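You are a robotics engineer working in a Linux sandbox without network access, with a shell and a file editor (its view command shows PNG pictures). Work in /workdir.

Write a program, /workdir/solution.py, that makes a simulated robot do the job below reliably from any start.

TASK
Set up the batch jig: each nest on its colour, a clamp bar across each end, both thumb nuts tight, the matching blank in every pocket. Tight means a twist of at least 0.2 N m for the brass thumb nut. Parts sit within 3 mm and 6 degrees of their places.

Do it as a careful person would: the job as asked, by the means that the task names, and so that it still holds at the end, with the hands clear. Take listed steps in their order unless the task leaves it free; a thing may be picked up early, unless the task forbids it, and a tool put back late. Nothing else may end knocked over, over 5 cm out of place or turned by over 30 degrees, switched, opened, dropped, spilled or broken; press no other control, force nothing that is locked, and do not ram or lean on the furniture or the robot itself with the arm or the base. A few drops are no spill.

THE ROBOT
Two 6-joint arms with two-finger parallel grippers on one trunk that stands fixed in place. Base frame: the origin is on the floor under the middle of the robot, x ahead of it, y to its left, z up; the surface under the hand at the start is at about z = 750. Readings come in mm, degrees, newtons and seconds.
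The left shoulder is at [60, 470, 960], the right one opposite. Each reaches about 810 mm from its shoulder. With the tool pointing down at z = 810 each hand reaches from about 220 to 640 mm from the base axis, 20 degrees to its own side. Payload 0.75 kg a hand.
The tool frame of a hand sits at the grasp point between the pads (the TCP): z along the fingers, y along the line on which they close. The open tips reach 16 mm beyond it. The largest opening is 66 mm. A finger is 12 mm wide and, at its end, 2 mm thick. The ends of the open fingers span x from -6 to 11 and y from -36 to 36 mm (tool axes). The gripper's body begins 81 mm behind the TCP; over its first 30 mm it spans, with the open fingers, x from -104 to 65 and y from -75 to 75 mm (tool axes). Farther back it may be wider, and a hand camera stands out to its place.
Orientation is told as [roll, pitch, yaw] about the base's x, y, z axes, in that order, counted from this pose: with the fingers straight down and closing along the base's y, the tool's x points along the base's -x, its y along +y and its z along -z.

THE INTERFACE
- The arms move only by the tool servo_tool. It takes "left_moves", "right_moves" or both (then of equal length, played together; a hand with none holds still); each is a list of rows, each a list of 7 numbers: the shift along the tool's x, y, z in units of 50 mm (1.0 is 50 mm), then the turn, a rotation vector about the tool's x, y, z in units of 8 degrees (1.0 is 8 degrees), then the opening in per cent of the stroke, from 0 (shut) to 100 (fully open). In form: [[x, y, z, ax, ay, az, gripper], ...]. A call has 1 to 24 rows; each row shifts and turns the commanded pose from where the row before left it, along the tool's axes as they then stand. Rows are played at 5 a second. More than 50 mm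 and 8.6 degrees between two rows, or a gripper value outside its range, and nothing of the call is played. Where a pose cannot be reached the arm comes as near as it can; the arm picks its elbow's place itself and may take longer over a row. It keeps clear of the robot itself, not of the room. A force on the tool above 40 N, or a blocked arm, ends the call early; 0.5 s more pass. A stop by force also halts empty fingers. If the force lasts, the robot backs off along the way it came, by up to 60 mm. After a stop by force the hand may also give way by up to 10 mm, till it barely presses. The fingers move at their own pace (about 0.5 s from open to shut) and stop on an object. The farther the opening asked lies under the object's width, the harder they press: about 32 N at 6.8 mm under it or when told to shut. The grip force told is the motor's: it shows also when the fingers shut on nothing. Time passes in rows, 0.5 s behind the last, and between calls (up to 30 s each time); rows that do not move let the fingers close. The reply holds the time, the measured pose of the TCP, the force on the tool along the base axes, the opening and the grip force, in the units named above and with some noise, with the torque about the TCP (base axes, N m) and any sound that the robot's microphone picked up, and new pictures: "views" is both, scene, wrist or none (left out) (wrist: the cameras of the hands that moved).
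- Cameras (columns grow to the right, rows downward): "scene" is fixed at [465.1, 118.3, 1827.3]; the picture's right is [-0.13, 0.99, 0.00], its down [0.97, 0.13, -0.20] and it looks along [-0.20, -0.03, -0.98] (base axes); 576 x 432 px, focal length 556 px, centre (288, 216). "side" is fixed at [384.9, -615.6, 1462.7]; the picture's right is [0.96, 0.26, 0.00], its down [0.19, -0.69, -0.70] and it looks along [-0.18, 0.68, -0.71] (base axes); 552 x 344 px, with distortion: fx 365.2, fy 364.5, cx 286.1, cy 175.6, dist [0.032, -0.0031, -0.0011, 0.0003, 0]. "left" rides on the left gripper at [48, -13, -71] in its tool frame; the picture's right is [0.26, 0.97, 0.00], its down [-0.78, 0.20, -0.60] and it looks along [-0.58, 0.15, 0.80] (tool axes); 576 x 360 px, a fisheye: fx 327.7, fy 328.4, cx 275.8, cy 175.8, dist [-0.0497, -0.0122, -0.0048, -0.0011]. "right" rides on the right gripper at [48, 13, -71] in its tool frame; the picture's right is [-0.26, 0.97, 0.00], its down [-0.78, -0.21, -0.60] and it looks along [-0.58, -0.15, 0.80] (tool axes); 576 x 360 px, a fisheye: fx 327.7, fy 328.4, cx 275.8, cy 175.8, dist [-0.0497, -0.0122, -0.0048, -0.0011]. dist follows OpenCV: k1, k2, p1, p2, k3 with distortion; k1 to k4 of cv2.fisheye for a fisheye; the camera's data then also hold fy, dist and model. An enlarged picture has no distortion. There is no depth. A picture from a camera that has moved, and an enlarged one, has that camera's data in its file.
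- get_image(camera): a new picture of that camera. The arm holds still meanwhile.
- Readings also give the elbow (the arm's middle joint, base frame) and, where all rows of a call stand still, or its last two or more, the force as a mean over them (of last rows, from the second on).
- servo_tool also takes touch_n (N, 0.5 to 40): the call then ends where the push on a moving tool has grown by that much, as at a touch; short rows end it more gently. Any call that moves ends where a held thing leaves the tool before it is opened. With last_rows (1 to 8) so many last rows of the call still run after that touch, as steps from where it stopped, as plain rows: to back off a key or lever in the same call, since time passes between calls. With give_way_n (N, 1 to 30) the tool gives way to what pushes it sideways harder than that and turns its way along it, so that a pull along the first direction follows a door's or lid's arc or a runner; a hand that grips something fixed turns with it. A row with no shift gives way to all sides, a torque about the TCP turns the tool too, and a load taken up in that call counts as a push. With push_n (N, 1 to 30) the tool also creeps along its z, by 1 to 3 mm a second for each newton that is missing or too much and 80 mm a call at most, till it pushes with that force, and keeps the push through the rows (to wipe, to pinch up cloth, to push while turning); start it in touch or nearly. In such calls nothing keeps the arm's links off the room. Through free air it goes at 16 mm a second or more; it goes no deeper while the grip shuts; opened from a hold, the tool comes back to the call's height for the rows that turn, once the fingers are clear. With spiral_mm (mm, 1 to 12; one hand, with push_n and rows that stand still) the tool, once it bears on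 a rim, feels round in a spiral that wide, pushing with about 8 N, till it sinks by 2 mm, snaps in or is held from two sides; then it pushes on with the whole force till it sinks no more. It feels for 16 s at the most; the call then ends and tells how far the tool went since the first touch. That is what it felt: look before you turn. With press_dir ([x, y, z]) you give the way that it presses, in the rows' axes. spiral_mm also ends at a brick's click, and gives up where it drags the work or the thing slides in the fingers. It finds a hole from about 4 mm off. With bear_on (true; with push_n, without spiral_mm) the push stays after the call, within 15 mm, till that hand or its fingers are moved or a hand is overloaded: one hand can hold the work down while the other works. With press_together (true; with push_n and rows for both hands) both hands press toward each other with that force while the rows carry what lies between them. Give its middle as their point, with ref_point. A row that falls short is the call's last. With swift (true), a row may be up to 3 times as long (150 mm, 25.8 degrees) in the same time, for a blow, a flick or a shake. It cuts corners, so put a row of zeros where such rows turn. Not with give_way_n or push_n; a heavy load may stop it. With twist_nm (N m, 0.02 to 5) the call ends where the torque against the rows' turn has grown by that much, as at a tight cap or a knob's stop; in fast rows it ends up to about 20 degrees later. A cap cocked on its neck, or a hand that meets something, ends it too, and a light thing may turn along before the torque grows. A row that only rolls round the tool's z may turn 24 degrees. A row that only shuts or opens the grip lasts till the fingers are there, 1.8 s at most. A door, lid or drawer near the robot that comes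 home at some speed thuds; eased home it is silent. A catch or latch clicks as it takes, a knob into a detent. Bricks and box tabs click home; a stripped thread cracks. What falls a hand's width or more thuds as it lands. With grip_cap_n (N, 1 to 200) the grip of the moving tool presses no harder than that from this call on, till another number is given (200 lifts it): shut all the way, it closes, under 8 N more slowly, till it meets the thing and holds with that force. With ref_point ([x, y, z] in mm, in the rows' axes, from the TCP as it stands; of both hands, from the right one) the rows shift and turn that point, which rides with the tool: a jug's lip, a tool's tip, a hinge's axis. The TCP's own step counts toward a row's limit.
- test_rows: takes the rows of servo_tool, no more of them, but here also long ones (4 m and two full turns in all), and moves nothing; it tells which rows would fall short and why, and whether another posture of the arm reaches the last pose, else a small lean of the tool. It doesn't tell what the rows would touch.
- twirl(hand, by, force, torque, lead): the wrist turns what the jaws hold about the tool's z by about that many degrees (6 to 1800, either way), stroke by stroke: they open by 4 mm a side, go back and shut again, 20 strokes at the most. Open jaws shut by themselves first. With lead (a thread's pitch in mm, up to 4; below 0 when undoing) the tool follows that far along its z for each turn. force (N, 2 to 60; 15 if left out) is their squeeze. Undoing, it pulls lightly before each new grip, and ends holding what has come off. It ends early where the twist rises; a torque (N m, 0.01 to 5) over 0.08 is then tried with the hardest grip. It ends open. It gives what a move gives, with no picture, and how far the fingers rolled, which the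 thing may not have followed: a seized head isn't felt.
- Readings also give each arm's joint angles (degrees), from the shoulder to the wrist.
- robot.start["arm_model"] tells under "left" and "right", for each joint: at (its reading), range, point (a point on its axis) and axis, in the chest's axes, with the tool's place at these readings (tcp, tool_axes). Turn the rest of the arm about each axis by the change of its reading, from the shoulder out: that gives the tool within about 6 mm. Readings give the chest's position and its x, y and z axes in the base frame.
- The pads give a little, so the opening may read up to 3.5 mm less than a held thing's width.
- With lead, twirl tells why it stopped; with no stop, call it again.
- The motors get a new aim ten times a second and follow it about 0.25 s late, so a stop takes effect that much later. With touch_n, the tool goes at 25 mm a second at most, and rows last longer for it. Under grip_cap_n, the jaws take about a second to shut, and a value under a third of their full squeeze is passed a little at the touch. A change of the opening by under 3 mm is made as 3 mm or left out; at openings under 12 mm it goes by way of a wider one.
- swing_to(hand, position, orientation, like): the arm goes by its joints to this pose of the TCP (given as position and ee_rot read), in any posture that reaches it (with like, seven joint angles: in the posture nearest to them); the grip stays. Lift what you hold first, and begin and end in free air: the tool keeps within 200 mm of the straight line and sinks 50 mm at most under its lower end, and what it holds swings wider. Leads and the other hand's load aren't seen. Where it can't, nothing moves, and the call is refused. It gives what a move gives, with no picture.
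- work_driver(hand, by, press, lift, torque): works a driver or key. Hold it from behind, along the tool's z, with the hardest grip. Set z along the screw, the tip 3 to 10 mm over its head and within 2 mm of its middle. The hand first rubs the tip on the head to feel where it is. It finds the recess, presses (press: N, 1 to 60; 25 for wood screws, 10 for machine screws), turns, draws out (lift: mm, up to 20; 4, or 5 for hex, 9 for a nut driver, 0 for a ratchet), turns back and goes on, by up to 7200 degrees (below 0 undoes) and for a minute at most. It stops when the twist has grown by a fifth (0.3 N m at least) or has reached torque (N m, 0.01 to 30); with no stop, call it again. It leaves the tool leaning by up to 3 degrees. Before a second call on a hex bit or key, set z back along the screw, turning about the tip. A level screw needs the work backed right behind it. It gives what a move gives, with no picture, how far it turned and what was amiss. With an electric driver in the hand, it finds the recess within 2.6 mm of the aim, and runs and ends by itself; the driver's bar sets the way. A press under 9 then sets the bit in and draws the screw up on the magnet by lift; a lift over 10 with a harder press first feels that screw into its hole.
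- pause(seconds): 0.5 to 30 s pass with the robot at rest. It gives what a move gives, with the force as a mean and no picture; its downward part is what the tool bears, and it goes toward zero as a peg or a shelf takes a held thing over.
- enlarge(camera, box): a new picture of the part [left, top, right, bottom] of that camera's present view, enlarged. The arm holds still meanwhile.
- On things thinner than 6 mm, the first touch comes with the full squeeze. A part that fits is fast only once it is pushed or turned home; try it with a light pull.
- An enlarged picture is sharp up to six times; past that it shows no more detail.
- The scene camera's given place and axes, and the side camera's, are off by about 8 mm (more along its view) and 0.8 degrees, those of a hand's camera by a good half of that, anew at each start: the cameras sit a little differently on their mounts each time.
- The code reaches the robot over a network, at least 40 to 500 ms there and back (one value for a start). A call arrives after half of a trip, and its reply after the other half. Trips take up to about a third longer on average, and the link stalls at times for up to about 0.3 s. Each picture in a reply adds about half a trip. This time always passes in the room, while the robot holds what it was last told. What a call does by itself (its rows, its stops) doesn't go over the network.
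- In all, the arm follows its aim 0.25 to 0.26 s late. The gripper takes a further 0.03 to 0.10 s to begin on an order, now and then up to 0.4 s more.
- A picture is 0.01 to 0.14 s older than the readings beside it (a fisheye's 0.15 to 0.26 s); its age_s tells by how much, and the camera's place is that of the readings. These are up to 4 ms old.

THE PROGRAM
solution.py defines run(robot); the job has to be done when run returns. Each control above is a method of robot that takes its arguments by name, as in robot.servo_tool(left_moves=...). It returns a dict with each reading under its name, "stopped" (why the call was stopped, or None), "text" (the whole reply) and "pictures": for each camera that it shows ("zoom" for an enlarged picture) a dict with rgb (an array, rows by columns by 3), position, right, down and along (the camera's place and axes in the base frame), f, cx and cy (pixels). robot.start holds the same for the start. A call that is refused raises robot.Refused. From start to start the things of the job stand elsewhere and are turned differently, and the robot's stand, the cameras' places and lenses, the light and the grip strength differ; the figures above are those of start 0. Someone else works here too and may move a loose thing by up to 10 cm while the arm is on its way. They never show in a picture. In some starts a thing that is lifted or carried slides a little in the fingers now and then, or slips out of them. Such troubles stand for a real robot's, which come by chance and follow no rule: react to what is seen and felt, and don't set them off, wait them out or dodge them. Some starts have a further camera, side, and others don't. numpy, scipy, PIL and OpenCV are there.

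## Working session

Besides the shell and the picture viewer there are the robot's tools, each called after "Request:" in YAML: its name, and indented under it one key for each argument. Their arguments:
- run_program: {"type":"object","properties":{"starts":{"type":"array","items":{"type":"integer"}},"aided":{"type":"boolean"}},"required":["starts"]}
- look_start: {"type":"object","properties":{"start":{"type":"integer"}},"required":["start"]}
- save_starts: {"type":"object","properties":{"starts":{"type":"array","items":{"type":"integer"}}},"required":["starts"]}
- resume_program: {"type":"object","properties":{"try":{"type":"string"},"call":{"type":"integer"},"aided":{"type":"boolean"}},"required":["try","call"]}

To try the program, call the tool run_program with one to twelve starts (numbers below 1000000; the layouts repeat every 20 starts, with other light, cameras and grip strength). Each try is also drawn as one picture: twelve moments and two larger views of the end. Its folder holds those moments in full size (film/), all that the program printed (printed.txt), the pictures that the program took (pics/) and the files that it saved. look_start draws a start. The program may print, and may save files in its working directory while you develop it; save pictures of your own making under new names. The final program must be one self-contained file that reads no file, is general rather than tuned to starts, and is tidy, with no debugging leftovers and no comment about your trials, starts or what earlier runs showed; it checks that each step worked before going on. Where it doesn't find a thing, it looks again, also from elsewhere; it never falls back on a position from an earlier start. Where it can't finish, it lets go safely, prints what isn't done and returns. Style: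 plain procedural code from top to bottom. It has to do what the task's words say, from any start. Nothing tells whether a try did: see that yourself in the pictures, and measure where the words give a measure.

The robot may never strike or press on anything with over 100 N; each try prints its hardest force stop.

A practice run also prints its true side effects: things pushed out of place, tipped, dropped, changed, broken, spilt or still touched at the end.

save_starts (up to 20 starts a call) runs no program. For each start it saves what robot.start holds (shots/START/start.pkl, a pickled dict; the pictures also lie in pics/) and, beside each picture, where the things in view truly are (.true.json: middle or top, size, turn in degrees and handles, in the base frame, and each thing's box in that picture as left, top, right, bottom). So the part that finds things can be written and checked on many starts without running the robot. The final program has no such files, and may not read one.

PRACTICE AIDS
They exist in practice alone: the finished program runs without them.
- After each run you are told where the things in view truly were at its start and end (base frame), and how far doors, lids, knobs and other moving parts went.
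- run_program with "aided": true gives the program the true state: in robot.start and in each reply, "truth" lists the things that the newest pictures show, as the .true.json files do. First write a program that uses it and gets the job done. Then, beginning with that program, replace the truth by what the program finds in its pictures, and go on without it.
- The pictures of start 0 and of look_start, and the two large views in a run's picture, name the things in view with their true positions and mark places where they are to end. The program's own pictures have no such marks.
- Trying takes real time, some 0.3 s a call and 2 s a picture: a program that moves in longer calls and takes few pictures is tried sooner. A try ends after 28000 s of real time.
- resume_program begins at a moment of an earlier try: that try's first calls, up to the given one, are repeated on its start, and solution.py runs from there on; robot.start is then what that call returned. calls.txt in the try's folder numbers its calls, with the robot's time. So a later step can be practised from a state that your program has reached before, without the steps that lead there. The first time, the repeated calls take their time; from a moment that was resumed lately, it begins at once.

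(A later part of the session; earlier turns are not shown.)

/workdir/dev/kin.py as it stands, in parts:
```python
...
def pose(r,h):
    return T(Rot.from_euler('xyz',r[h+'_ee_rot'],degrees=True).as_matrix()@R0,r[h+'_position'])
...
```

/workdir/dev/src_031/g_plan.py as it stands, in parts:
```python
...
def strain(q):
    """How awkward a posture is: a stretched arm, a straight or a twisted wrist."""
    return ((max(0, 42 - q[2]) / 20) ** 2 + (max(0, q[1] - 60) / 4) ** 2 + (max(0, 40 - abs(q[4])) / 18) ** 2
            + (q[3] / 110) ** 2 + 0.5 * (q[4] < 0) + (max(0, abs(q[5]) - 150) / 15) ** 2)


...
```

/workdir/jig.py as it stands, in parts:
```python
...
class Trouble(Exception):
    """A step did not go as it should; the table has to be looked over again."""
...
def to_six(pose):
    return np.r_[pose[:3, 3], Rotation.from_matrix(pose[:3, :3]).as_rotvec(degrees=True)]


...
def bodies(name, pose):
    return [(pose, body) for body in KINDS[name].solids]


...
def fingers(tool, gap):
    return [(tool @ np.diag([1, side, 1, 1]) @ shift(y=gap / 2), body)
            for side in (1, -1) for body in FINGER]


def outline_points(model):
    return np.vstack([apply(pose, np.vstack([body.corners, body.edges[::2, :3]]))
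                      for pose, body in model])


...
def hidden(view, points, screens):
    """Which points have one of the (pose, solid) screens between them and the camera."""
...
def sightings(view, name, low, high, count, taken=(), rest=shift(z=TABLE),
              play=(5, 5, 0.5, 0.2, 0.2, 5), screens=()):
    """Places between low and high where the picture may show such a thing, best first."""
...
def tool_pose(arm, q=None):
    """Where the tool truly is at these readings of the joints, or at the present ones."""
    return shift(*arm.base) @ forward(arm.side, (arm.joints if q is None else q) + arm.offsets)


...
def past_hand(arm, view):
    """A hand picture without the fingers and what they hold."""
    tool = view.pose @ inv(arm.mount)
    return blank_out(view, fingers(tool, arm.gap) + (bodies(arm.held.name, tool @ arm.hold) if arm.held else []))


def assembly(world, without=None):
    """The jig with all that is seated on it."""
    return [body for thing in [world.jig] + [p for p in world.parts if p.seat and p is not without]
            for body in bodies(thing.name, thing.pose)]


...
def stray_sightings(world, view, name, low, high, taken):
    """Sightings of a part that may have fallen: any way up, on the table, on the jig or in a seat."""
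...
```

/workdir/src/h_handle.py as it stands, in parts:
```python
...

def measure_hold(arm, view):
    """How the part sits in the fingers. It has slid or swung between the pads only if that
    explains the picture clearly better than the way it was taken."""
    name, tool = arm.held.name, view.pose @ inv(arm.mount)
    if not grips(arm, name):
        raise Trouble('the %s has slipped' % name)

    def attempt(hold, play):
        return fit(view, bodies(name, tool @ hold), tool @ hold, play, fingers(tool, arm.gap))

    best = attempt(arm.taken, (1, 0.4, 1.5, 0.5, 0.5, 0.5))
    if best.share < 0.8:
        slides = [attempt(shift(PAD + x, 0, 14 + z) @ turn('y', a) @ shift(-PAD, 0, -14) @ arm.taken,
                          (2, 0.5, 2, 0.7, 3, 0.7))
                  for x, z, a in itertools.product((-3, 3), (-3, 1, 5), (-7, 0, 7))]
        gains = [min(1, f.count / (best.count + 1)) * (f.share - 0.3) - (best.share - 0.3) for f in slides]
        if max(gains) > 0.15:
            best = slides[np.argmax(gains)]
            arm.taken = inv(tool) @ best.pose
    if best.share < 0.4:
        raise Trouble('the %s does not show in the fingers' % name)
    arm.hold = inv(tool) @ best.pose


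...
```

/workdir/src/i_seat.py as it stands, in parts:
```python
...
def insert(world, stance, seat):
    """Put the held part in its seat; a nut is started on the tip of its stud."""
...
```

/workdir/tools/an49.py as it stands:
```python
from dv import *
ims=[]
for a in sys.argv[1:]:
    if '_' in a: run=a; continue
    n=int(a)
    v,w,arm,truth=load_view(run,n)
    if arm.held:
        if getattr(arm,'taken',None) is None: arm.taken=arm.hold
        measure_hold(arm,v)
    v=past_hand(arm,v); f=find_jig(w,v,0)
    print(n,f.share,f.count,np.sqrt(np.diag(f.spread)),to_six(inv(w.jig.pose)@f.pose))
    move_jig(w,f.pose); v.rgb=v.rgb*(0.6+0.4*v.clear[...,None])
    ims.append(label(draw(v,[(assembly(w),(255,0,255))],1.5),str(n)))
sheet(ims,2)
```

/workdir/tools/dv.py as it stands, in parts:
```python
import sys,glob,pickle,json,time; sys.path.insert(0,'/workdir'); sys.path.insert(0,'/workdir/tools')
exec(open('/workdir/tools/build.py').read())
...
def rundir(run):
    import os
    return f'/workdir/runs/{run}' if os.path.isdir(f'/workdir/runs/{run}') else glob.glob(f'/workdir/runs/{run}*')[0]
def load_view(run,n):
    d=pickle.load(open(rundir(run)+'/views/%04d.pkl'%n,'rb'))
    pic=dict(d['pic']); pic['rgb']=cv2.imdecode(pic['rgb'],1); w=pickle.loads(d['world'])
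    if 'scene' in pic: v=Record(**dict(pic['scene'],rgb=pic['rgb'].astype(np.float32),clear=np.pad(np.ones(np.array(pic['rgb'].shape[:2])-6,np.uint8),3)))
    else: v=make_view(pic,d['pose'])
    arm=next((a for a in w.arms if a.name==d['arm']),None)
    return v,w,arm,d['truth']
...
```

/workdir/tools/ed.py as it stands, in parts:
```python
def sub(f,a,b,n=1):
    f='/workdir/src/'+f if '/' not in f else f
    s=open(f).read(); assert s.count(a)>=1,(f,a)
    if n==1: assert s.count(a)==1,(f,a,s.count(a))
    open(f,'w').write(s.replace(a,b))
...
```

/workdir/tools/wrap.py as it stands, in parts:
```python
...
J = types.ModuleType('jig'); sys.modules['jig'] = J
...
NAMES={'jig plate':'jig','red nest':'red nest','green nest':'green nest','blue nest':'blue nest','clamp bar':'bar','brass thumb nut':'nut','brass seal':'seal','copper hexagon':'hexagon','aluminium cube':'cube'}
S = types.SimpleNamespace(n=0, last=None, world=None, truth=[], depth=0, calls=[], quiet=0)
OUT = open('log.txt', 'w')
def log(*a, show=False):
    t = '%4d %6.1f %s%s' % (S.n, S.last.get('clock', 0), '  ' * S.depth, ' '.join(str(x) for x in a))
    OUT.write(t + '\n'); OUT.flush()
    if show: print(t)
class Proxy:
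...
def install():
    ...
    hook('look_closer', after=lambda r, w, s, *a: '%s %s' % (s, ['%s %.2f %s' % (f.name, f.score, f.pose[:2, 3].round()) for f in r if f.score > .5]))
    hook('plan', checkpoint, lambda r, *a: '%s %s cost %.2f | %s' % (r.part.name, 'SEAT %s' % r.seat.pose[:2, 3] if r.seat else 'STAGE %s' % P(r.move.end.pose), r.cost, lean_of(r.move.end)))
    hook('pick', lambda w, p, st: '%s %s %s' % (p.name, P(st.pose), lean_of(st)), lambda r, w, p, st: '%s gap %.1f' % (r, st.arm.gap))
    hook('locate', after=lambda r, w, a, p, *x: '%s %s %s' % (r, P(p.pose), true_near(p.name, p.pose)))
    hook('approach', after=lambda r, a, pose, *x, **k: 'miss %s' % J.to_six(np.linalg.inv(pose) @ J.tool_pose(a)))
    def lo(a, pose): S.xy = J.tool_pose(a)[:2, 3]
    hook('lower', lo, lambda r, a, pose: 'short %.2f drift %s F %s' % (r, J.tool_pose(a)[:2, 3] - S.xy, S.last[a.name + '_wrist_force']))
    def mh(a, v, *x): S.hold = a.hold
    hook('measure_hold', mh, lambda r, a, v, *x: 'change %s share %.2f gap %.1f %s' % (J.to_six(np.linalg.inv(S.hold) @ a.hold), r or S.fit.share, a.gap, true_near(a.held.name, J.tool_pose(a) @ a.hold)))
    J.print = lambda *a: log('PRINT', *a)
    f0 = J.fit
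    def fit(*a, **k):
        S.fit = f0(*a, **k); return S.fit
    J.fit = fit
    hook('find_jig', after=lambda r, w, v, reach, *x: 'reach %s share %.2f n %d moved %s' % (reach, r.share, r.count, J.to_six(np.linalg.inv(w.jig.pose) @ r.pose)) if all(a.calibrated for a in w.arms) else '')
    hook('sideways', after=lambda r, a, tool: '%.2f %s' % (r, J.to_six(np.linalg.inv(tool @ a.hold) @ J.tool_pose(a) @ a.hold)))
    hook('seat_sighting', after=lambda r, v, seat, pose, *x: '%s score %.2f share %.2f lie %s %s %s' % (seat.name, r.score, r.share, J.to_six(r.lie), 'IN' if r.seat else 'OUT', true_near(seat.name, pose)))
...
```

View /workdir/view/a.png

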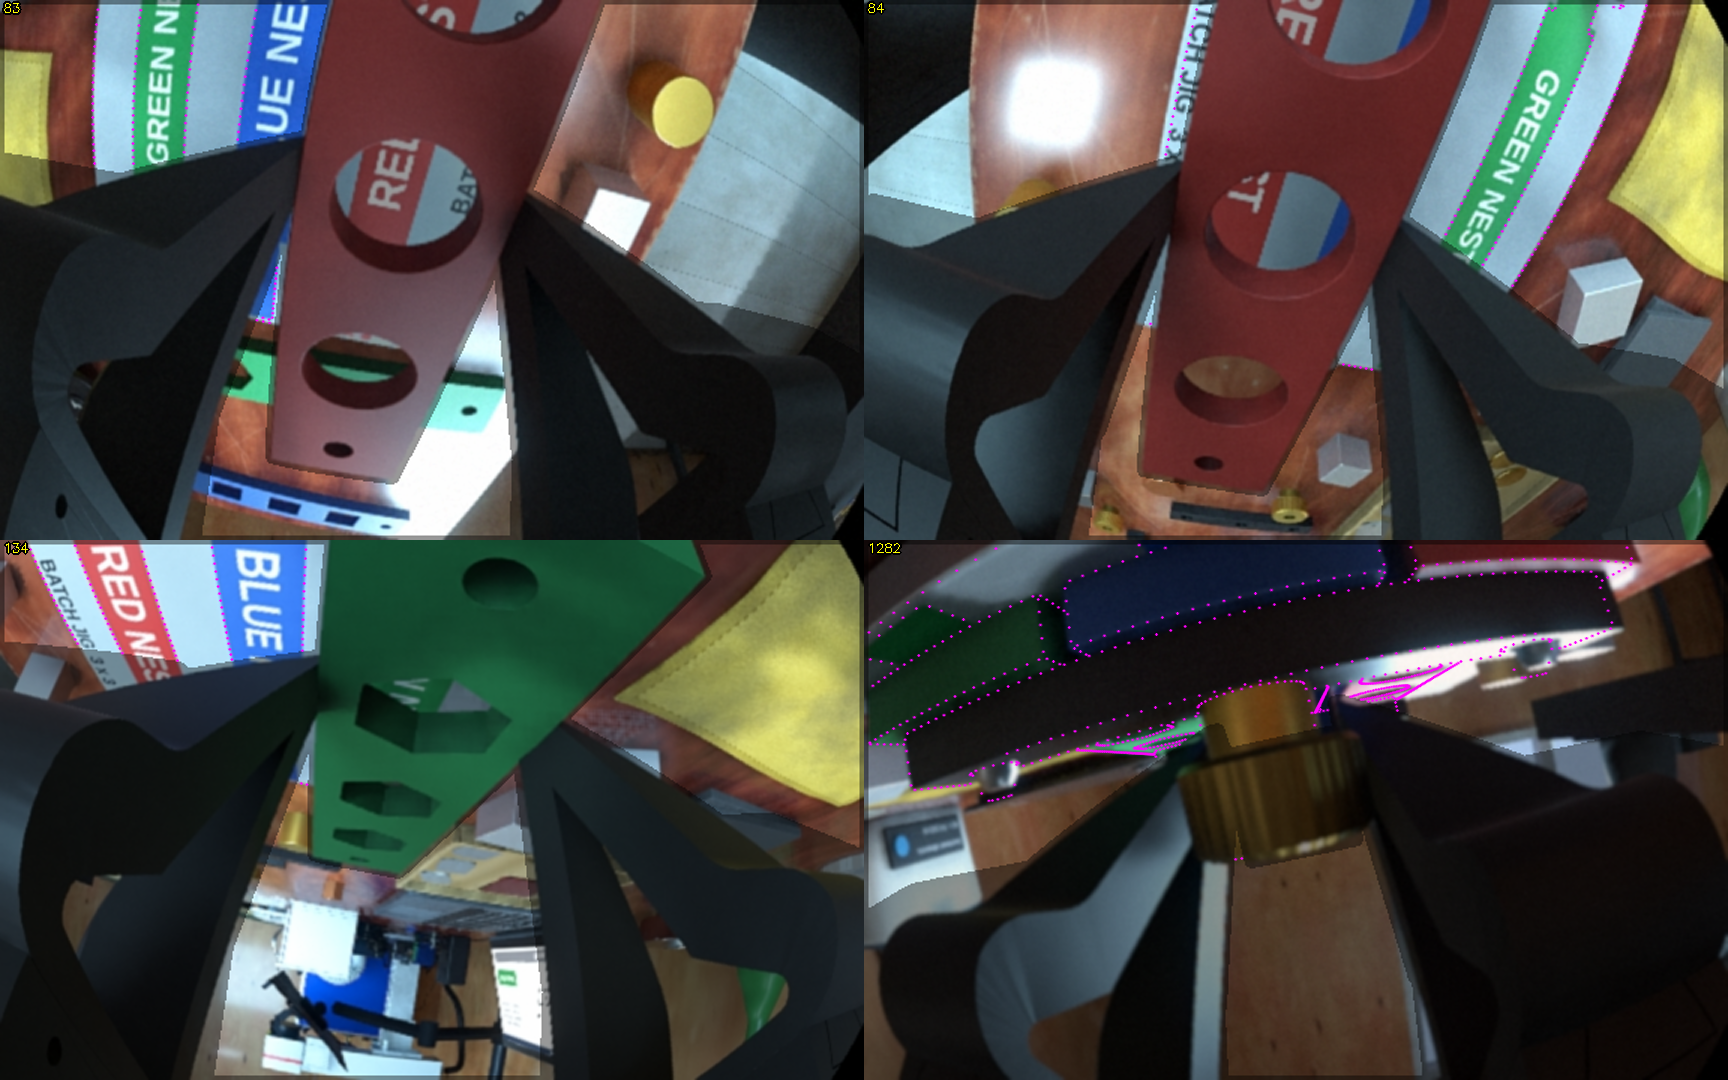

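```bash
cd /workdir; cat > /tmp/e.py <<'E'
import sys; sys.path.insert(0,'/workdir/tools')
from ed import *
sub('h_handle.py','''def measure_hold(arm, view):
    """How the part sits in the fingers. It has slid or swung between the pads only if that
    explains the picture clearly better than the way it was taken."""''','''def measure_hold(world, arm, view):
    """How the part sits in the fingers, unless something on the jig hides it. It has slid or swung
    between the pads only if that explains the picture clearly better than the way it was taken."""''')
sub('h_handle.py','''        raise Trouble('the %s has slipped' % name)
''','''        raise Trouble('the %s has slipped' % name)
    if hidden(view, outline_points(bodies(name, tool @ arm.hold)), assembly(world)).mean() > 0.2:
        return
''')
sub('i_seat.py','measure_hold(arm, view)','measure_hold(world, arm, view)')
sub('g_plan.py',"+ (max(0, abs(q[5]) - 150) / 15) ** 2)","+ (q[5] / 450) ** 2 + (max(0, abs(q[5]) - 150) / 15) ** 2)")
f='/workdir/tools/wrap.py'
sub(f,"def mh(a, v, *x): S.hold = a.hold","def mh(w, a, v, *x): S.hold = a.hold; S.taken = a.taken; S.fits = []")
sub(f,"lambda r, a, v, *x: 'change %s share %.2f gap %.1f %s' % (J.to_six(np.linalg.inv(S.hold) @ a.hold), r or S.fit.share,","lambda r, w, a, v, *x: 'change %s share %s gap %.1f %s' % (J.to_six(np.linalg.inv(S.hold) @ a.hold), ('%.2f' % S.fits[0] if S.fits else 'HIDDEN') + (' SLID %.2f' % max(S.fits) if S.taken is not a.taken else ''),")
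sub(f,"S.fit = f0(*a, **k); return S.fit","S.fit = f0(*a, **k); S.fits.append(S.fit.share); return S.fit")
sub(f,"calls=[], quiet=0)","calls=[], quiet=0, fits=[])")
E
python /tmp/e.py; python tools/build.py; sed -i 's/measure_hold(arm,v)/measure_hold(w,arm,v)/' tools/an49.py tools/an50.py; cp dev_solution.py solution.py
cat > tools/an53.py <<'E'
from dv import *
import re
for run in sys.argv[1:]:
    out=[]
    for l in open(rundir(run)+'/log.txt'):
        if 'measure_hold ->' in l:
            n=int(l.split()[0]); v,w,arm,truth=load_view(run,n)
            out.append('%s%d:%.2f'%(arm.held.name[0],n,hidden(v,outline_points(bodies(arm.held.name,tool_pose(arm)@arm.hold)),assembly(w)).mean()))
    print(run,[o for o in out if not o.endswith('0.00')])
E
python tools/an53.py 029_start5 030_start13 030_start18 031_start18; python - <<'E'
import sys; sys.path.insert(0,'/workdir/tools')
from dv import *
# survey and calibration still work offline?
v,w,arm,truth=load_view('031_start18',137)
p=[p for p in w.parts if p.name=='seal' and not p.seat]
v=past_hand(arm,v)
for q in p: print([ (round(f.score,2),f.pose[:2,3].round()) for f in sightings(v,'seal',q.pose[:2,3]-20,q.pose[:2,3]+20,3,[])])
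print([(f.name,round(f.score,2)) for f in stray_sightings(w,v,'seal',np.array([450,-100]),np.array([540,0]),[w.jig])])
E
```

```text
029_start5 ['c1268:0.54', 'c1273:0.88', 'c1282:0.83', 'c1291:0.48', 'c1300:0.56', 'c1308:0.94', 'c1317:0.54', 'c1326:0.84']
030_start13 []
030_start18 []
031_start18 []
[(np.float64(0.88), array([509., -40.])), (np.float64(0.15), array([527., -20.])), (np.float64(0.11), array([521., -29.]))]
[(0.0, array([ 286., -209.])), (0.0, array([ 287., -209.])), (0.0, array([ 288., -209.]))]
[('seal', np.float64(0.06)), ('seal', np.float64(0.12)), ('seal', np.float64(0.12)), ('seal', np.float64(0.06)), ('seal', np.float64(0.14)), ('seal', np.float64(0.12)), ('seal', np.float64(0.1)), ('seal', np.float64(0.36)), ('seal', np.float64(0.11)), ('seal', np.float64(0.11)), ('seal', np.float64(0.31)), ('seal', np.float64(0.11)), ('seal', np.float64(0.08))]
```

Request:
run_program:
  starts: [5,11,12,14,16,17]
  aided: true

```text
start 5: the program ran to its end; ended at 1701 s after 1187 calls; force stops 0; side effects: none; picture: runs/032_start5/film.png
truly, at the start (base frame, mm): jig plate middle [540.0, 40.0, 771.0], turned -90.0 degrees; red nest middle [528.0, 290.0, 755.0], turned 1.0 degrees; brass seal middle [546.0, -190.0, 762.0], turned 145.0 degrees; brass seal middle [415.0, 142.0, 762.0], turned -108.0 degrees; brass seal middle [467.0, -175.0, 762.0], turned 37.0 degrees; blue nest middle [502.0, 377.0, 755.0], turned 176.0 degrees; aluminium cube middle [415.0, -17.0, 762.0], turned -13.0 degrees; aluminium cube middle [439.0, -274.0, 762.0], turned -36.0 degrees; aluminium cube middle [413.0, 57.0, 762.0], turned -11.0 degrees; green nest middle [511.0, 209.0, 755.0], turned -1.0 degrees; copper hexagon middle [583.0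, -486.0, 762.0], turned 24.0 degrees; copper hexagon middle [399.0, -95.0, 762.0], turned 166.0 degrees; copper hexagon middle [494.0, -246.0, 762.0], turned -3.0 degrees; clamp bar middle [526.0, -332.0, 755.0], turned -5.0 degrees; clamp bar middle [465.0, -388.0, 755.0], turned -179.0 degrees; brass thumb nut middle [414.0, -174.0, 760.0], turned -156.0 degrees
truly, at the end (base frame, mm): jig plate middle [537.0, 38.0, 771.0], turned -92.0 degrees; red nest middle [493.0, 40.0, 769.0], turned -92.0 degrees; brass seal middle [494.0, 86.0, 776.0], turned -124.0 degrees; brass seal middle [493.0, 39.0, 776.0], turned -160.0 degrees; brass seal middle [491.0, -7.0, 777.0], turned -19.0 degrees; blue nest middle [537.0, 38.0, 769.0], turned -91.0 degrees; aluminium cube middle [537.0, 39.0, 776.0], turned 88.0 degrees; aluminium cube middle [536.0, -9.0, 776.0], turned -91.0 degrees; aluminium cube middle [538.0, 86.0, 776.0], turned -92.0 degrees; green nest middle [582.0, 37.0, 769.0], turned -92.0 degrees; copper hexagon middle [583.0, 84.0, 776.0], turned 29.0 degrees; copper hexagon middle [580.0, -10.0, 776.0], turned 148.0 degrees; copper hexagon middle [581.0, 38.0, 776.0], turned 88.0 degrees; clamp bar middle [540.0, 122.0, 779.0], turned -2.0 degrees; clamp bar middle [535.0, -46.0, 779.0], turned -1.0 degrees; brass thumb nut middle [535.0, -46.0, 794.0], turned -115.0 degrees
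1182 1701.1 END done 16/16 real 3122s cpu 77s

start 11: the program ran to its end; ended at 1506 s after 1159 calls; force stops 0; side effects: none; picture: runs/032_start11/film.png
truly, at the start (base frame, mm): jig plate middle [490.0, 40.0, 771.0], turned -90.0 degrees; red nest middle [452.0, 291.0, 755.0], turned 0.0 degrees; brass seal middle [541.0, -222.0, 762.0], turned -95.0 degrees; brass seal middle [379.0, 36.0, 762.0], turned 173.0 degrees; brass seal middle [386.0, -337.0, 762.0], turned -70.0 degrees; blue nest middle [465.0, 367.0, 755.0], turned -8.0 degrees; aluminium cube middle [451.0, -220.0, 762.0], turned -165.0 degrees; aluminium cube middle [439.0, -166.0, 762.0], turned -179.0 degrees; aluminium cube middle [513.0, -175.0, 762.0], turned -41.0 degrees; green nest middle [445.0, 207.0, 755.0], turned -172.0 degrees; copper hexagon middle [458.0, -105.0, 762.0], turned 4.0 degrees; copper hexagon middle [359.0, -210.0, 762.0], turned -26.0 degrees; copper hexagon middle [451.0, -410.0, 762.0], turned -40.0 degrees; clamp bar middle [505.0, -274.0, 755.0], turned 4.0 degrees; clamp bar middle [486.0, -351.0, 755.0], turned 12.0 degrees; brass thumb nut middle [370.0, -77.0, 760.0], turned 70.0 degrees
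truly, at the end (base frame, mm): jig plate middle [490.0, 40.0, 771.0], turned -90.0 degrees; red nest middle [445.0, 40.0, 769.0], turned -90.0 degrees; brass seal middle [445.0, -7.0, 776.0], turned -91.0 degrees; brass seal middle [445.0, 86.0, 776.0], turned 180.0 degrees; brass seal middle [445.0, 40.0, 777.0], turned -98.0 degrees; blue nest middle [490.0, 40.0, 769.0], turned -90.0 degrees; aluminium cube middle [489.0, 86.0, 776.0], turned 180.0 degrees; aluminium cube middle [490.0, -7.0, 776.0], turned -180.0 degrees; aluminium cube middle [490.0, 40.0, 776.0], turned 1.0 degrees; green nest middle [535.0, 40.0, 769.0], turned -90.0 degrees; copper hexagon middle [535.0, 40.0, 776.0], turned 90.0 degrees; copper hexagon middle [535.0, 88.0, 776.0], turned 29.0 degrees; copper hexagon middle [535.0, -7.0, 776.0], turned -150.0 degrees; clamp bar middle [490.0, -44.0, 779.0], turned 0.0 degrees; clamp bar middle [490.0, 124.0, 779.0], turned 180.0 degrees; brass thumb nut middle [490.0, -44.0, 794.0], turned 116.0 degrees
1158 1505.8 END done 16/16 real 2639s cpu 90s

start 12: the program ran to its end; ended at 1104 s after 938 calls; force stops 0; side effects: none; picture: runs/032_start12/film.png
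truly, at the start (base frame, mm): jig plate middle [313.0, 148.0, 771.0], turned -88.0 degrees; red nest middle [320.0, 375.0, 755.0], turned -2.0 degrees; brass seal middle [206.0, -155.0, 762.0], turned -154.0 degrees; brass seal middle [392.0, -138.0, 762.0], turned -176.0 degrees; brass seal middle [227.0, -257.0, 762.0], turned 129.0 degrees; blue nest middle [320.0, 447.0, 755.0], turned 4.0 degrees; aluminium cube middle [391.0, -22.0, 762.0], turned -9.0 degrees; aluminium cube middle [345.0, -36.0, 762.0], turned 109.0 degrees; aluminium cube middle [224.0, -50.0, 762.0], turned -29.0 degrees; green nest middle [320.0, 312.0, 755.0], turned 0.0 degrees; copper hexagon middle [299.0, -76.0, 762.0], turned -84.0 degrees; copper hexagon middle [292.0, -7.0, 762.0], turned -66.0 degrees; copper hexagon middle [378.0, -87.0, 762.0], turned 149.0 degrees; clamp bar middle [358.0, -184.0, 755.0], turned 3.0 degrees; clamp bar middle [355.0, -249.0, 755.0], turned 150.0 degrees; brass thumb nut middle [293.0, -127.0, 760.0], turned 175.0 degrees
truly, at the end (base frame, mm): jig plate middle [313.0, 148.0, 771.0], turned -88.0 degrees; red nest middle [268.0, 146.0, 769.0], turned -88.0 degrees; brass seal middle [267.0, 193.0, 776.0], turned 47.0 degrees; brass seal middle [270.0, 99.0, 776.0], turned 41.0 degrees; brass seal middle [268.0, 146.0, 776.0], turned 60.0 degrees; blue nest middle [313.0, 149.0, 769.0], turned -88.0 degrees; aluminium cube middle [313.0, 148.0, 776.0], turned 92.0 degrees; aluminium cube middle [315.0, 101.0, 776.0], turned -178.0 degrees; aluminium cube middle [311.0, 196.0, 776.0], turned -89.0 degrees; green nest middle [358.0, 149.0, 769.0], turned -88.0 degrees; copper hexagon middle [356.0, 196.0, 776.0], turned 92.0 degrees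; copper hexagon middle [360.0, 103.0, 776.0], turned 153.0 degrees; copper hexagon middle [358.0, 149.0, 776.0], turned -28.0 degrees; clamp bar middle [311.0, 232.0, 779.0], turned 1.0 degrees; clamp bar middle [316.0, 64.0, 779.0], turned -178.0 degrees; brass thumb nut middle [315.0, 64.0, 794.0], turned 33.0 degrees
 935 1104.0 END done 16/16 real 2224s cpu 75s

start 14: the program ran to its end; ended at 1273 s after 830 calls; force stops 0; side effects: none; picture: runs/032_start14/film.png
truly, at the start (base frame, mm): jig plate middle [340.0, 190.0, 771.0], turned -90.0 degrees; red nest middle [311.0, 439.0, 755.0], turned -2.0 degrees; brass seal middle [228.0, 231.0, 762.0], turned -12.0 degrees; brass seal middle [254.0, -27.0, 762.0], turned 107.0 degrees; brass seal middle [306.0, 40.0, 762.0], turned 171.0 degrees; blue nest middle [322.0, 523.0, 755.0], turned -2.0 degrees; aluminium cube middle [386.0, -262.0, 762.0], turned -56.0 degrees; aluminium cube middle [213.0, 104.0, 762.0], turned -40.0 degrees; aluminium cube middle [235.0, 34.0, 762.0], turned -155.0 degrees; green nest middle [301.0, 363.0, 755.0], turned 0.0 degrees; copper hexagon middle [382.0, -160.0, 762.0], turned -1.0 degrees; copper hexagon middle [225.0, -83.0, 762.0], turned 17.0 degrees; copper hexagon middle [391.0, -10.0, 762.0], turned 33.0 degrees; clamp bar middle [327.0, -91.0, 755.0], turned 106.0 degrees; clamp bar middle [222.0, -247.0, 755.0], turned -76.0 degrees; brass thumb nut middle [332.0, -229.0, 760.0], turned 87.0 degrees
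truly, at the end (base frame, mm): jig plate middle [340.0, 190.0, 771.0], turned -90.0 degrees; red nest middle [294.0, 190.0, 769.0], turned -90.0 degrees; brass seal middle [294.0, 142.0, 776.0], turned -24.0 degrees; brass seal middle [294.0, 190.0, 777.0], turned 121.0 degrees; brass seal middle [295.0, 237.0, 776.0], turned 151.0 degrees; blue nest middle [340.0, 190.0, 769.0], turned -90.0 degrees; aluminium cube middle [340.0, 143.0, 776.0], turned 91.0 degrees; aluminium cube middle [340.0, 190.0, 776.0], turned 0.0 degrees; aluminium cube middle [339.0, 237.0, 776.0], turned -89.0 degrees; green nest middle [385.0, 190.0, 769.0], turned -90.0 degrees; copper hexagon middle [385.0, 143.0, 776.0], turned -30.0 degrees; copper hexagon middle [385.0, 189.0, 776.0], turned -30.0 degrees; copper hexagon middle [385.0, 237.0, 776.0], turned -150.0 degrees; clamp bar middle [340.0, 274.0, 779.0], turned 0.0 degrees; clamp bar middle [339.0, 106.0, 779.0], turned 0.0 degrees; brass thumb nut middle [340.0, 106.0, 794.0], turned -178.0 degrees
 829 1272.9 END done 16/16 real 2428s cpu 46s

start 16: the program ran to its end; ended at 1117 s after 918 calls; force stops 0; side effects: none; picture: runs/032_start16/film.png
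truly, at the start (base frame, mm): jig plate middle [440.0, 190.0, 771.0], turned -90.0 degrees; red nest middle [414.0, 429.0, 755.0], turned 7.0 degrees; brass seal middle [389.0, -10.0, 762.0], turned -2.0 degrees; brass seal middle [372.0, -75.0, 762.0], turned -53.0 degrees; brass seal middle [323.0, 139.0, 762.0], turned 24.0 degrees; blue nest middle [427.0, 513.0, 755.0], turned -3.0 degrees; aluminium cube middle [312.0, -54.0, 762.0], turned 134.0 degrees; aluminium cube middle [309.0, 206.0, 762.0], turned -32.0 degrees; aluminium cube middle [369.0, -213.0, 762.0], turned 135.0 degrees; green nest middle [438.0, 343.0, 755.0], turned 2.0 degrees; copper hexagon middle [508.0, 1.0, 762.0], turned -165.0 degrees; copper hexagon middle [294.0, -1.0, 762.0], turned 136.0 degrees; copper hexagon middle [444.0, 27.0, 762.0], turned 110.0 degrees; clamp bar middle [473.0, -97.0, 755.0], turned -110.0 degrees; clamp bar middle [510.0, -288.0, 755.0], turned -102.0 degrees; brass thumb nut middle [294.0, -143.0, 760.0], turned 178.0 degrees
truly, at the end (base frame, mm): jig plate middle [440.0, 190.0, 771.0], turned -90.0 degrees; red nest middle [395.0, 190.0, 769.0], turned -90.0 degrees; brass seal middle [395.0, 189.0, 776.0], turned 33.0 degrees; brass seal middle [395.0, 143.0, 776.0], turned 55.0 degrees; brass seal middle [395.0, 236.0, 776.0], turned 15.0 degrees; blue nest middle [440.0, 190.0, 769.0], turned -90.0 degrees; aluminium cube middle [440.0, 189.0, 776.0], turned -91.0 degrees; aluminium cube middle [440.0, 237.0, 776.0], turned -90.0 degrees; aluminium cube middle [439.0, 142.0, 776.0], turned -91.0 degrees; green nest middle [485.0, 190.0, 769.0], turned -90.0 degrees; copper hexagon middle [485.0, 143.0, 776.0], turned 151.0 degrees;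 copper hexagon middle [485.0, 237.0, 776.0], turned 30.0 degrees; copper hexagon middle [485.0, 190.0, 776.0], turned -30.0 degrees; clamp bar middle [440.0, 273.0, 779.0], turned -180.0 degrees; clamp bar middle [440.0, 106.0, 779.0], turned 0.0 degrees; brass thumb nut middle [440.0, 274.0, 794.0], turned 93.0 degrees
 917 1117.2 END done 16/16 real 2288s cpu 62s

start 17: the program ran to its end; ended at 1177 s after 863 calls; force stops 0; side effects: none; picture: runs/032_start17/film.png
truly, at the start (base frame, mm): jig plate middle [363.0, 38.0, 771.0], turned -3.0 degrees; red nest middle [354.0, 273.0, 755.0], turned 0.0 degrees; brass seal middle [361.0, -95.0, 762.0], turned 108.0 degrees; brass seal middle [419.0, -183.0, 762.0], turned 104.0 degrees; brass seal middle [352.0, -219.0, 762.0], turned 81.0 degrees; blue nest middle [380.0, 366.0, 755.0], turned 1.0 degrees; aluminium cube middle [291.0, -78.0, 762.0], turned -28.0 degrees; aluminium cube middle [300.0, -359.0, 762.0], turned -4.0 degrees; aluminium cube middle [452.0, -124.0, 762.0], turned -35.0 degrees; green nest middle [365.0, 167.0, 755.0], turned -2.0 degrees; copper hexagon middle [281.0, -216.0, 762.0], turned 117.0 degrees; copper hexagon middle [291.0, -152.0, 762.0], turned 96.0 degrees; copper hexagon middle [313.0, -298.0, 762.0], turned 104.0 degrees; clamp bar middle [414.0, -270.0, 755.0], turned 8.0 degrees; clamp bar middle [310.0, -419.0, 755.0], turned -14.0 degrees; brass thumb nut middle [260.0, -274.0, 760.0], turned -144.0 degrees
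truly, at the end (base frame, mm): jig plate middle [363.0, 38.0, 771.0], turned -3.0 degrees; red nest middle [361.0, -7.0, 769.0], turned -3.0 degrees; brass seal middle [361.0, -7.0, 776.0], turned -21.0 degrees; brass seal middle [408.0, -10.0, 776.0], turned 79.0 degrees; brass seal middle [314.0, -4.0, 776.0], turned 65.0 degrees; blue nest middle [362.0, 38.0, 769.0], turned -3.0 degrees; aluminium cube middle [410.0, 36.0, 776.0], turned -3.0 degrees; aluminium cube middle [363.0, 38.0, 776.0], turned 177.0 degrees; aluminium cube middle [315.0, 41.0, 776.0], turned -93.0 degrees; green nest middle [365.0, 83.0, 769.0], turned -3.0 degrees; copper hexagon middle [318.0, 86.0, 776.0], turned 177.0 degrees; copper hexagon middle [412.0, 80.0, 776.0], turned -4.0 degrees; copper hexagon middle [365.0, 83.0, 776.0], turned -3.0 degrees; clamp bar middle [447.0, 33.0, 779.0], turned -93.0 degrees; clamp bar middle [279.0, 43.0, 779.0], turned -94.0 degrees; brass thumb nut middle [279.0, 43.0, 794.0], turned -171.0 degrees
 863 1176.4 END done 16/16 real 2374s cpu 55s
```

```bash
cd /workdir; for s in 5 11 12 14 16 17; do echo == $s; grep -E "NO GLIDE|TROUBLE|PRINT|SOUND|SLID|HIDDEN|push_in -> False|look_closer|set_aside|STAGE|wrench" runs/032_start$s/log.txt | cut -c1-200; done
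```

```text
== 5
  72  118.0     TROUBLE in locate : the green nest is not where it was
  72  118.0 PRINT Looking again: the green nest is not where it was
  93  148.5   look_closer -> [ 494.99 -239.35  750.  ] ['hexagon 0.71 [ 497. -239.]'] 
 269  371.8 plan -> bar STAGE [377.2  73.4 750. ] h-90.0 t0.0 cost 5.16 | ('right', -8, -40) q [ 57.  57.  55.   2.  62. 142.] (0 calls 2.3s)
 533  777.8   wrench -> 0.37 
 541  786.1 plan -> nut STAGE [389.2 -46.6 750. ] h75.0 t0.0 cost 3.29 | ('right', 0, 0) q [ 53.  49.  69.  -3.  63. -24.] 
 653  989.8   wrench -> 0.32 
 683 1030.3   measure_hold -> change [-0.  0.  0. -0. -0. -0.] share HIDDEN gap 23.0 true [534.0, -9.0] z774.0 yaw -92.0 tilt 1 
 691 1039.8   measure_hold -> change [-0.  0.  0. -0. -0. -0.] share HIDDEN gap 22.8 true [537.0, -10.0] z779.0 yaw -92.0 tilt 1 
 699 1048.8   measure_hold -> change [-0.  0.  0. -0. -0. -0.] share HIDDEN gap 22.8 true [535.0, -9.0] z777.0 yaw -92.0 tilt 1 
 759 1124.5 plan -> hexagon STAGE [389.2 -82.6 750. ] h0.0 t0.0 cost 6.38 | ('right', -8, 0) q [48. 48. 71.  3. 68. 43.] 
 828 1217.3 plan -> hexagon STAGE [389.2 -82.6 750. ] h30.0 t0.0 cost 7.02 | ('right', -8, 0) q [49. 50. 67. -1. 71. 16.] 
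 835 1229.9     TROUBLE in locate : the hexagon is not where it was
 835 1229.9 PRINT Looking again: the hexagon is not where it was
 852 1240.9 plan -> hexagon STAGE [425.2 -94.6 750. ] h60.0 t0.0 cost 7.43 | ('right', 8, 0) q [ 46.  42.  82.  -1.  49. -18.] 
 919 1335.8   measure_hold -> change [ 0.  0.  0.  0. -0. -0.] share HIDDEN gap 24.1 true [580.0, 40.0] z774.0 yaw 88.0 tilt 1 
 946 1373.4   travel -> NO GLIDE cube [  54.   40.   79.  -13.   52. -130.] -> [ 34.  56.  44.  14.  71. 120.] 
 948 1374.7   measure_hold -> change [ 1.14  0.79 -2.82  0.83 -1.23  0.15] share 0.68 SLID 0.94 gap 22.8 true [538.0, 86.0] z807.0 yaw -92.0 tilt 3 
 997 1442.4   travel -> NO GLIDE cube [ 48.  50.  62.  21.  57. 116.] -> [  48.   57.   43.  -19.   64. -126.] 
1099 1587.3 plan -> seal STAGE [389.2   1.4 750. ] h60.0 t0.0 cost 3.17 | ('right', 0, 0) q [56. 58. 49. -3. 73. -6.] 
1182 1701.1 PRINT The jig is set up.
== 11
 156  200.5       TROUBLE in glide : the left arm was stopped in row 15 (left hand): the held thing left the tool; the commanded pose is now the measured one
 156  200.5 PRINT Looking again: the left arm was stopped in row 15 (left hand): the held thing left the tool; the commanded pose is now the measured one
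 177  224.4   look_closer -> [489.06  46.53 750.  ] ['blue nest 1.02 [487.  73.]', 'blue nest 0.64 [489.  28.]', 'blue nest 1.02 [487.  73.]', 'blue nest 0.74 [482.  26.]', 'blue nest 0.62 [482.  72.]
 177  224.4 plan -> blue nest STAGE [394.9 227.5 750. ] h-105.0 t0.0 cost 0.26 | ('left', 8, 0) q [ 35.  31. 107.   7.  40. -83.] (0 calls 1.8s)
 258  321.1   measure_hold -> change [-1.05 -0.41  0.26 -1.55  2.3  -0.8 ] share 0.60 SLID 0.77 gap 17.6 true [488.0, -46.0] z790.0 yaw -1.0 tilt 2 
 270  333.3 plan -> bar STAGE [370.9 131.5 750. ] h-105.0 t0.0 cost 4.28 | ('right', -23, -22) q [ 61.  61.  50.   5.  48. 159.] (0 calls 2.2s)
 281  348.3     TROUBLE in swing : the right arm was stopped (right hand): the held thing left the tool; the commanded pose is now the measured one
 281  348.3 PRINT Looking again: the right arm was stopped (right hand): the held thing left the tool; the commanded pose is now the measured one
 300  359.9 plan -> bar STAGE [358.9 131.5 750. ] h-90.0 t0.0 cost 4.63 | ('right', -23, -22) q [ 59.  62.  47.  12.  52. 139.] (0 calls 2.6s)
 443  600.0   wrench -> 0.31 
 449  605.9 plan -> nut STAGE [370.9  -0.5 750. ] h75.0 t0.0 cost 2.66 | ('right', 0, 0) q [ 57.  56.  55.  -2.  70. -21.] 
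 461  620.9       TROUBLE in glide : the right arm was stopped in row 1 (right hand): the held thing left the tool; the commanded pose is now the measured one
 461  620.9 PRINT Looking again: the right arm was stopped in row 1 (right hand): the held thing left the tool; the commanded pose is now the measured one
 484  644.9   look_closer -> [ 515.91 -471.8   750.  ] ['nut 0.52 [ 537. -466.]', 'nut 0.55 [ 523. -457.]', 'nut 0.56 [ 536. -465.]'] 
 488  649.9   look_closer -> [ 518.59 -522.53  750.  ] [] 
 492  655.1   look_closer -> [ 518.59 -402.53  750.  ] ['nut 0.57 [ 532. -468.]', 'nut 0.91 [ 522. -474.]'] 
 492  655.1 plan -> nut STAGE [381.5 -83.1 763. ] h135.0 t90.0 cost 7.50 | ('right', 90, 0) q [ 53.  44.  79.  -2.  58. -85.] (0 calls 2.2s)
 510  681.3 plan -> nut STAGE [ 370.9 -144.5  750. ] h165.0 t0.0 cost 3.93 | ('right', 45, 0) q [  33.   57.   67.   29.   91. -144.] 
 526  701.1   travel -> NO GLIDE nut [ 68.  54.  64. -42.  84. -57.] -> [  33.   52.   68.   29.   95. -142.] 
 532  707.2 plan -> nut STAGE [370.9  -0.5 750. ] h75.0 t0.0 cost 2.78 | ('right', 0, 0) q [ 57.  56.  55.  -2.  70. -21.] 
 623  879.1   wrench -> 0.37 
 707  973.8   measure_hold -> change [ 0. -0. -0.  0. -0.  0.] share HIDDEN gap 22.7 true [487.0, -10.0] z775.0 yaw 180.0 tilt 0 
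 720  986.4 plan -> hexagon STAGE [370.9 -12.5 750. ] h90.0 t0.0 cost 3.94 | ('right', 8, 0) q [ 55.  49.  69.   3.  57. -41.] 
 782 1055.0 plan -> hexagon STAGE [370.9 -12.5 750. ] h30.0 t0.0 cost 3.74 | ('right', 0, 0) q [56. 54. 58. -2. 68. 24.] 
 893 1184.8 plan -> cube STAGE [370.9 -12.5 750. ] h-45.0 t0.0 cost 3.59 | ('right', -8, 0) q [53. 52. 62.  6. 66. 92.] 
 938 1241.1   travel -> NO GLIDE cube [56. 55. 49.  4. 75. 95.] -> [  49.   58.   38.  -11.   78. -133.] 
 956 1258.1 plan -> cube STAGE [370.9  -0.5 750. ] h90.0 t0.0 cost 3.61 | ('right', 0, 0) q [ 57.  56.  53.  -2.  71. -35.] 
1075 1398.1       TROUBLE in glide : the right arm was stopped in row 11 (right hand): the held thing left the tool; the commanded pose is now the measured one
1075 1398.1 PRINT Looking again: the right arm was stopped in row 11 (right hand): the held thing left the tool; the commanded pose is now the measured one
1158 1505.8 PRINT The jig is set up.
== 12
 175  185.4 plan -> bar STAGE [ 257.7 -127.4  750. ] h90.0 t0.0 cost 7.09 | ('right', 8, -22) q [ 57.  24. 121.   7.  28. -43.] (0 calls 2.4s)
 207  223.2       TROUBLE in swing : a move was refused: it found no way there; nothing moved
 207  223.2 PRINT Looking again: a move was refused: it found no way there; nothing moved
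 259  277.4       TROUBLE in swing : a move was refused: it found no way there; nothing moved
 259  277.4 PRINT Looking again: a move was refused: it found no way there; nothing moved
 280  300.9       TROUBLE in swing : a move was refused: it found no way there; nothing moved
 280  300.9 PRINT Looking again: a move was refused: it found no way there; nothing moved
 410  490.6   wrench -> 0.36 
 416  495.8 plan -> nut STAGE [257.7 -79.4 750. ] h120.0 t0.0 cost 3.27 | ('right', -8, 0) q [ 67.  36.  95. -10.  54. -50.] 
 520  660.2   wrench -> 0.32 
 526  664.8 plan -> seal STAGE [ 257.7 -115.4  750. ] h135.0 t0.0 cost 3.28 | ('right', 0, 0) q [ 62.  29. 108.  -2.  43. -75.] (0 calls 1.9s)
 739  884.4 plan -> seal STAGE [329.7   4.6 750. ] h90.0 t0.0 cost 3.73 | ('right', 16, 0) q [ 58.  43.  82.  11.  42. -43.] (0 calls 1.9s)
 935 1104.0 PRINT The jig is set up.
== 14
 193  278.3 plan -> bar STAGE [332.7 -34.7 750. ] h75.0 t0.0 cost 4.30 | ('right', 8, 0) q [ 57.  42.  84.   5.  45. -18.] (0 calls 2.9s)
 335  540.1   wrench -> 0.41 
 341  546.3 plan -> nut STAGE [332.7 -34.7 750. ] h60.0 t0.0 cost 2.53 | ('right', -8, 0) q [58. 51. 64.  2. 71. -0.] (0 calls 1.6s)
 451  759.7   wrench -> 0.45 
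 672 1053.5 plan -> hexagon STAGE [332.7   1.3 750. ] h60.0 t0.0 cost 2.52 | ('right', 0, 0) q [60. 51. 62.  2. 65.  2.] 
 755 1169.9   measure_hold -> change [ 0.  0. -0.  0. -0. -0.] share HIDDEN gap 22.8 true [339.0, 142.0] z776.0 yaw 91.0 tilt 1 
 761 1177.0   measure_hold -> change [ 0.  0. -0.  0. -0. -0.] share HIDDEN gap 22.8 true [339.0, 143.0] z777.0 yaw 91.0 tilt 1 
 829 1272.9 PRINT The jig is set up.
== 16
  72   94.0   look_closer -> [311.63 128.81 749.94] ['seal 0.81 [312. 129.]'] 
 125  145.2       TROUBLE in glide : the left arm was stopped in row 7 (left hand): the held thing left the tool; the commanded pose is now the measured one
 125  145.2 PRINT Looking again: the left arm was stopped in row 7 (left hand): the held thing left the tool; the commanded pose is now the measured one
 148  167.4   look_closer -> [ 284.68 -154.75  750.  ] ['nut 0.80 [ 284. -153.]', 'seal 0.76 [363. -84.]', 'seal 0.50 [ 283. -153.]'] 
 153  175.3   look_closer -> [311.81 129.11 750.  ] ['seal 0.82 [312. 129.]'] 
 226  243.7 plan -> bar STAGE [309.4  42.1 750. ] h-75.0 t0.0 cost 3.76 | ('right', 0, 0) q [ 64.  61.  45.  -0.  72. 141.] (0 calls 2.5s)
 279  306.1 plan -> bar STAGE [321.4  42.1 750. ] h-60.0 t0.0 cost 4.67 | ('right', -23, -22) q [ 53.  52.  67.  26.  53. 101.] (0 calls 2.3s)
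 415  514.5   wrench -> 0.31 
 452  552.6   measure_hold -> change [ 1.75 -0.16 -3.23 -0.1  -7.36 -0.05] share 0.29 SLID 0.75 gap 24.4 true [440.0, 274.0] z784.0 yaw 92.0 tilt 0 
 452  552.6     TROUBLE in approach : the right arm cannot get there
 452  552.6 PRINT Looking again: the right arm cannot get there
 456  557.2 set_aside  
 485  585.2   look_closer -> [311.83 128.89 750.  ] ['seal 0.82 [312. 129.]'] 
 575  739.3   wrench -> 0.32 
 777  961.8 plan -> cube STAGE [297.4 -41.9 750. ] h45.0 t0.0 cost 3.18 | ('right', 8, 0) q [62. 39. 88. -4. 45. 21.] 
 917 1117.2 PRINT The jig is set up.
== 17
  74  110.2   look_closer -> [ 309.44 -283.15  750.09] ['hexagon 0.71 [ 312. -282.]', 'hexagon 0.68 [ 281. -199.]'] 
 334  465.8   wrench -> 0.34 
 427  638.6   wrench -> 0.34 
 622  874.2   travel -> NO GLIDE hexagon [ 53.  22. 111. -10.  60.  -2.] -> [ 61.  58.  39.  10.  76. 122.] 
 632  883.7   measure_hold -> change [ 0.38  0.06 -1.32  0.89  1.42  0.38] share 0.68 SLID 0.85 gap 24.5 true [317.0, 85.0] z776.0 yaw -4.0 tilt 1 
 632  883.7     TROUBLE in approach : the right arm cannot get there
 632  883.7 PRINT Looking again: the right arm cannot get there
 636  889.0 set_aside  
 668  925.8   look_closer -> [ 312.35 -282.    750.  ] ['hexagon 0.73 [ 312. -282.]', 'hexagon 0.74 [ 311. -282.]', 'hexagon 0.73 [ 310. -282.]', 'hexagon 0.73 [ 309. -282.]'] 
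 863 1176.4 PRINT The jig is set up.
```

View /workdir/runs/032_start5/film.png

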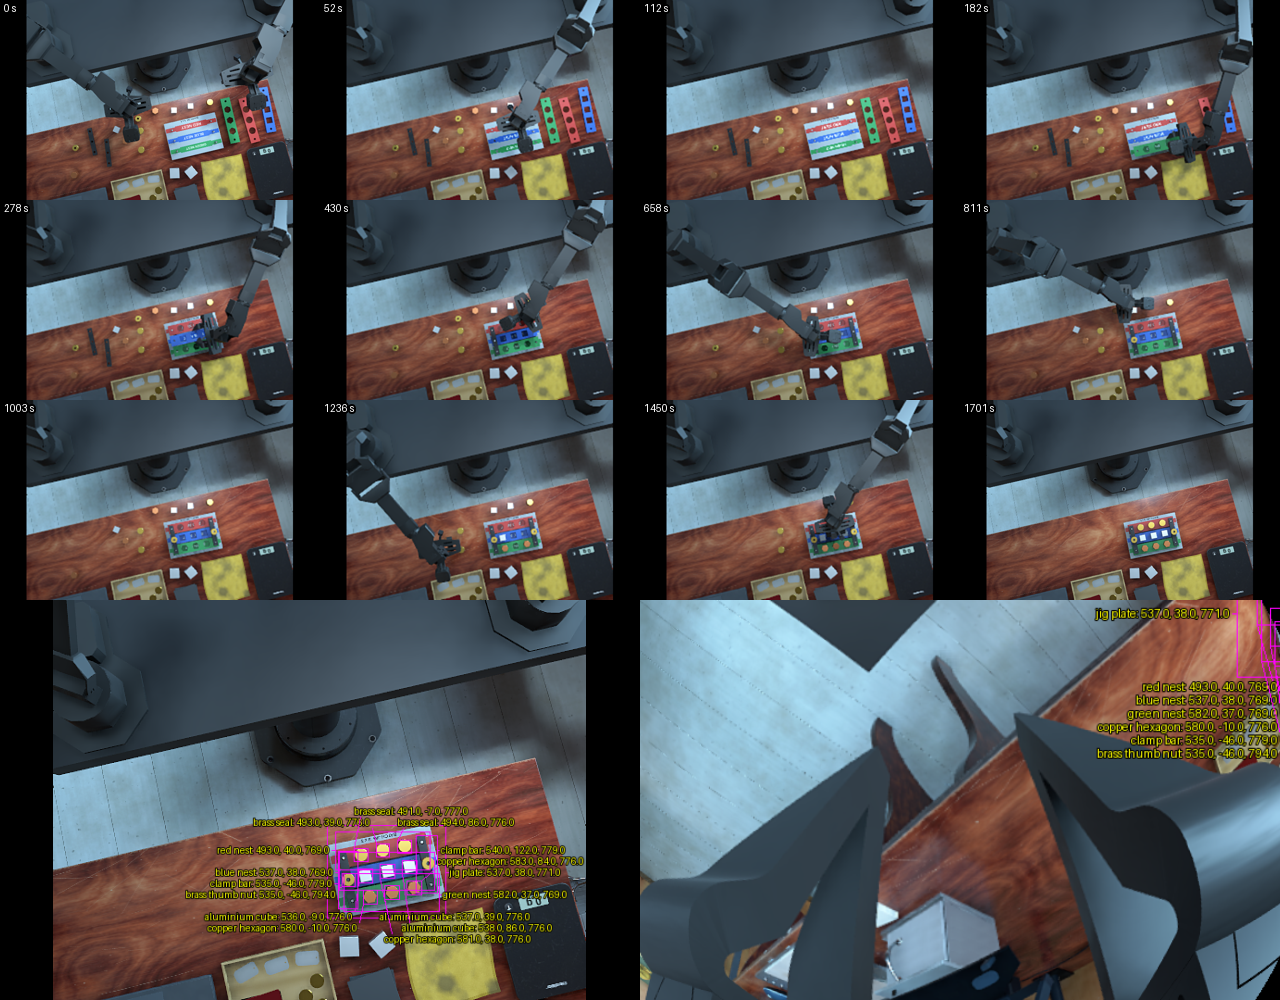

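```bash
cd /workdir; sed -n '/^ 196 /,/^ 282 /p' runs/032_start12/log.txt | grep -v "^      [a-z]" | cut -c1-230
```

```text
(no output)
```

```bash
cd /workdir; for s in 5 11 12 14 16 17; do echo == $s; grep -E "free_rolls|play_rows.*twist_nm|wrench|    swing ->" runs/032_start$s/log.txt | python -c "
import sys,re
o=''
for l in sys.stdin:
    if 'free_rolls' in l: o+='\n'+l.split('->')[1].strip()[:40]+' '
    elif 'play_rows' in l: o+=re.search(r' M (\S+)',l)[1]+' '
    elif 'swing' in l: o+='['+re.search(r' M (\S+)',l)[1]+']'
    else: o+=' W '
print(o)"; done
```

```text
== 5

(-30, 60) ('right', 15, 0) q [44. 61. 38 0.16 0.20 0.13 0.15 0.18 0.18 0.11 0.20 0.14 0.16 0.17 0.20 0.15 0.19 0.14 0.11 0.17 0.16 0.17 0.18 0.17 0.16 0.16 -0.26 [0.37] W 
(-160, 160) ('left', 0, 0) q [ 36.  62.  0.08 0.06 0.07 0.08 0.05 0.05 -0.25 [0.32] W 
== 11

(-160, 160) ('right', 6, 0) q [46. 59. 4 0.10 0.07 0.07 0.09 0.06 0.08 -0.26 [0.31] W 
(-160, 160) ('left', 0, 0) q [ 41.  50.  0.06 0.05 0.05 0.09 0.04 0.08 -0.19 [0.37] W 
== 12

(-160, 160) ('left', 0, 0) q [58. 36. 85 0.08 0.07 0.09 0.06 0.03 0.05 -0.17 [0.36] W 
(-160, 160) ('left', 0, 0) q [ 44.  16.  0.07 0.05 0.04 0.07 0.06 0.07 -0.39 [0.21][0.14][0.20][0.32] W 
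== 14

(-160, 160) ('left', 0, 0) q [54. 32. 91 0.07 0.07 0.04 0.05 0.07 0.05 -0.26 [0.26][0.41] W 
(-160, 160) ('left', 0, 0) q [ 36.  15.  0.04 0.08 0.08 0.07 0.08 0.08 -0.40 [0.19][0.13][0.25][0.30][0.45] W 
== 16

(-160, 160) ('left', 0, 0) q [29. 28. 99 0.05 0.09 0.05 0.06 0.09 0.06 -0.15 [0.31] W 
(-160, 160) ('left', 0, 0) q [ 45.  45.  0.05 0.05 0.05 0.11 0.10 0.05 -0.23 [0.15][0.20][0.28][0.28][0.28][0.32] W 
== 17

(-160, 160) ('left', 0, 0) q [48. 56. 44 0.09 0.07 0.02 0.07 0.08 0.06 -0.26 [-0.00][0.13][0.26][0.28][0.34] W 
(-160, 160) ('left', 0, 0) q [63. 35. 86 0.06 0.10 0.11 0.07 0.04 0.06 -0.20 [0.23][0.19][0.12][0.03][0.13][0.24][0.34] W 
```

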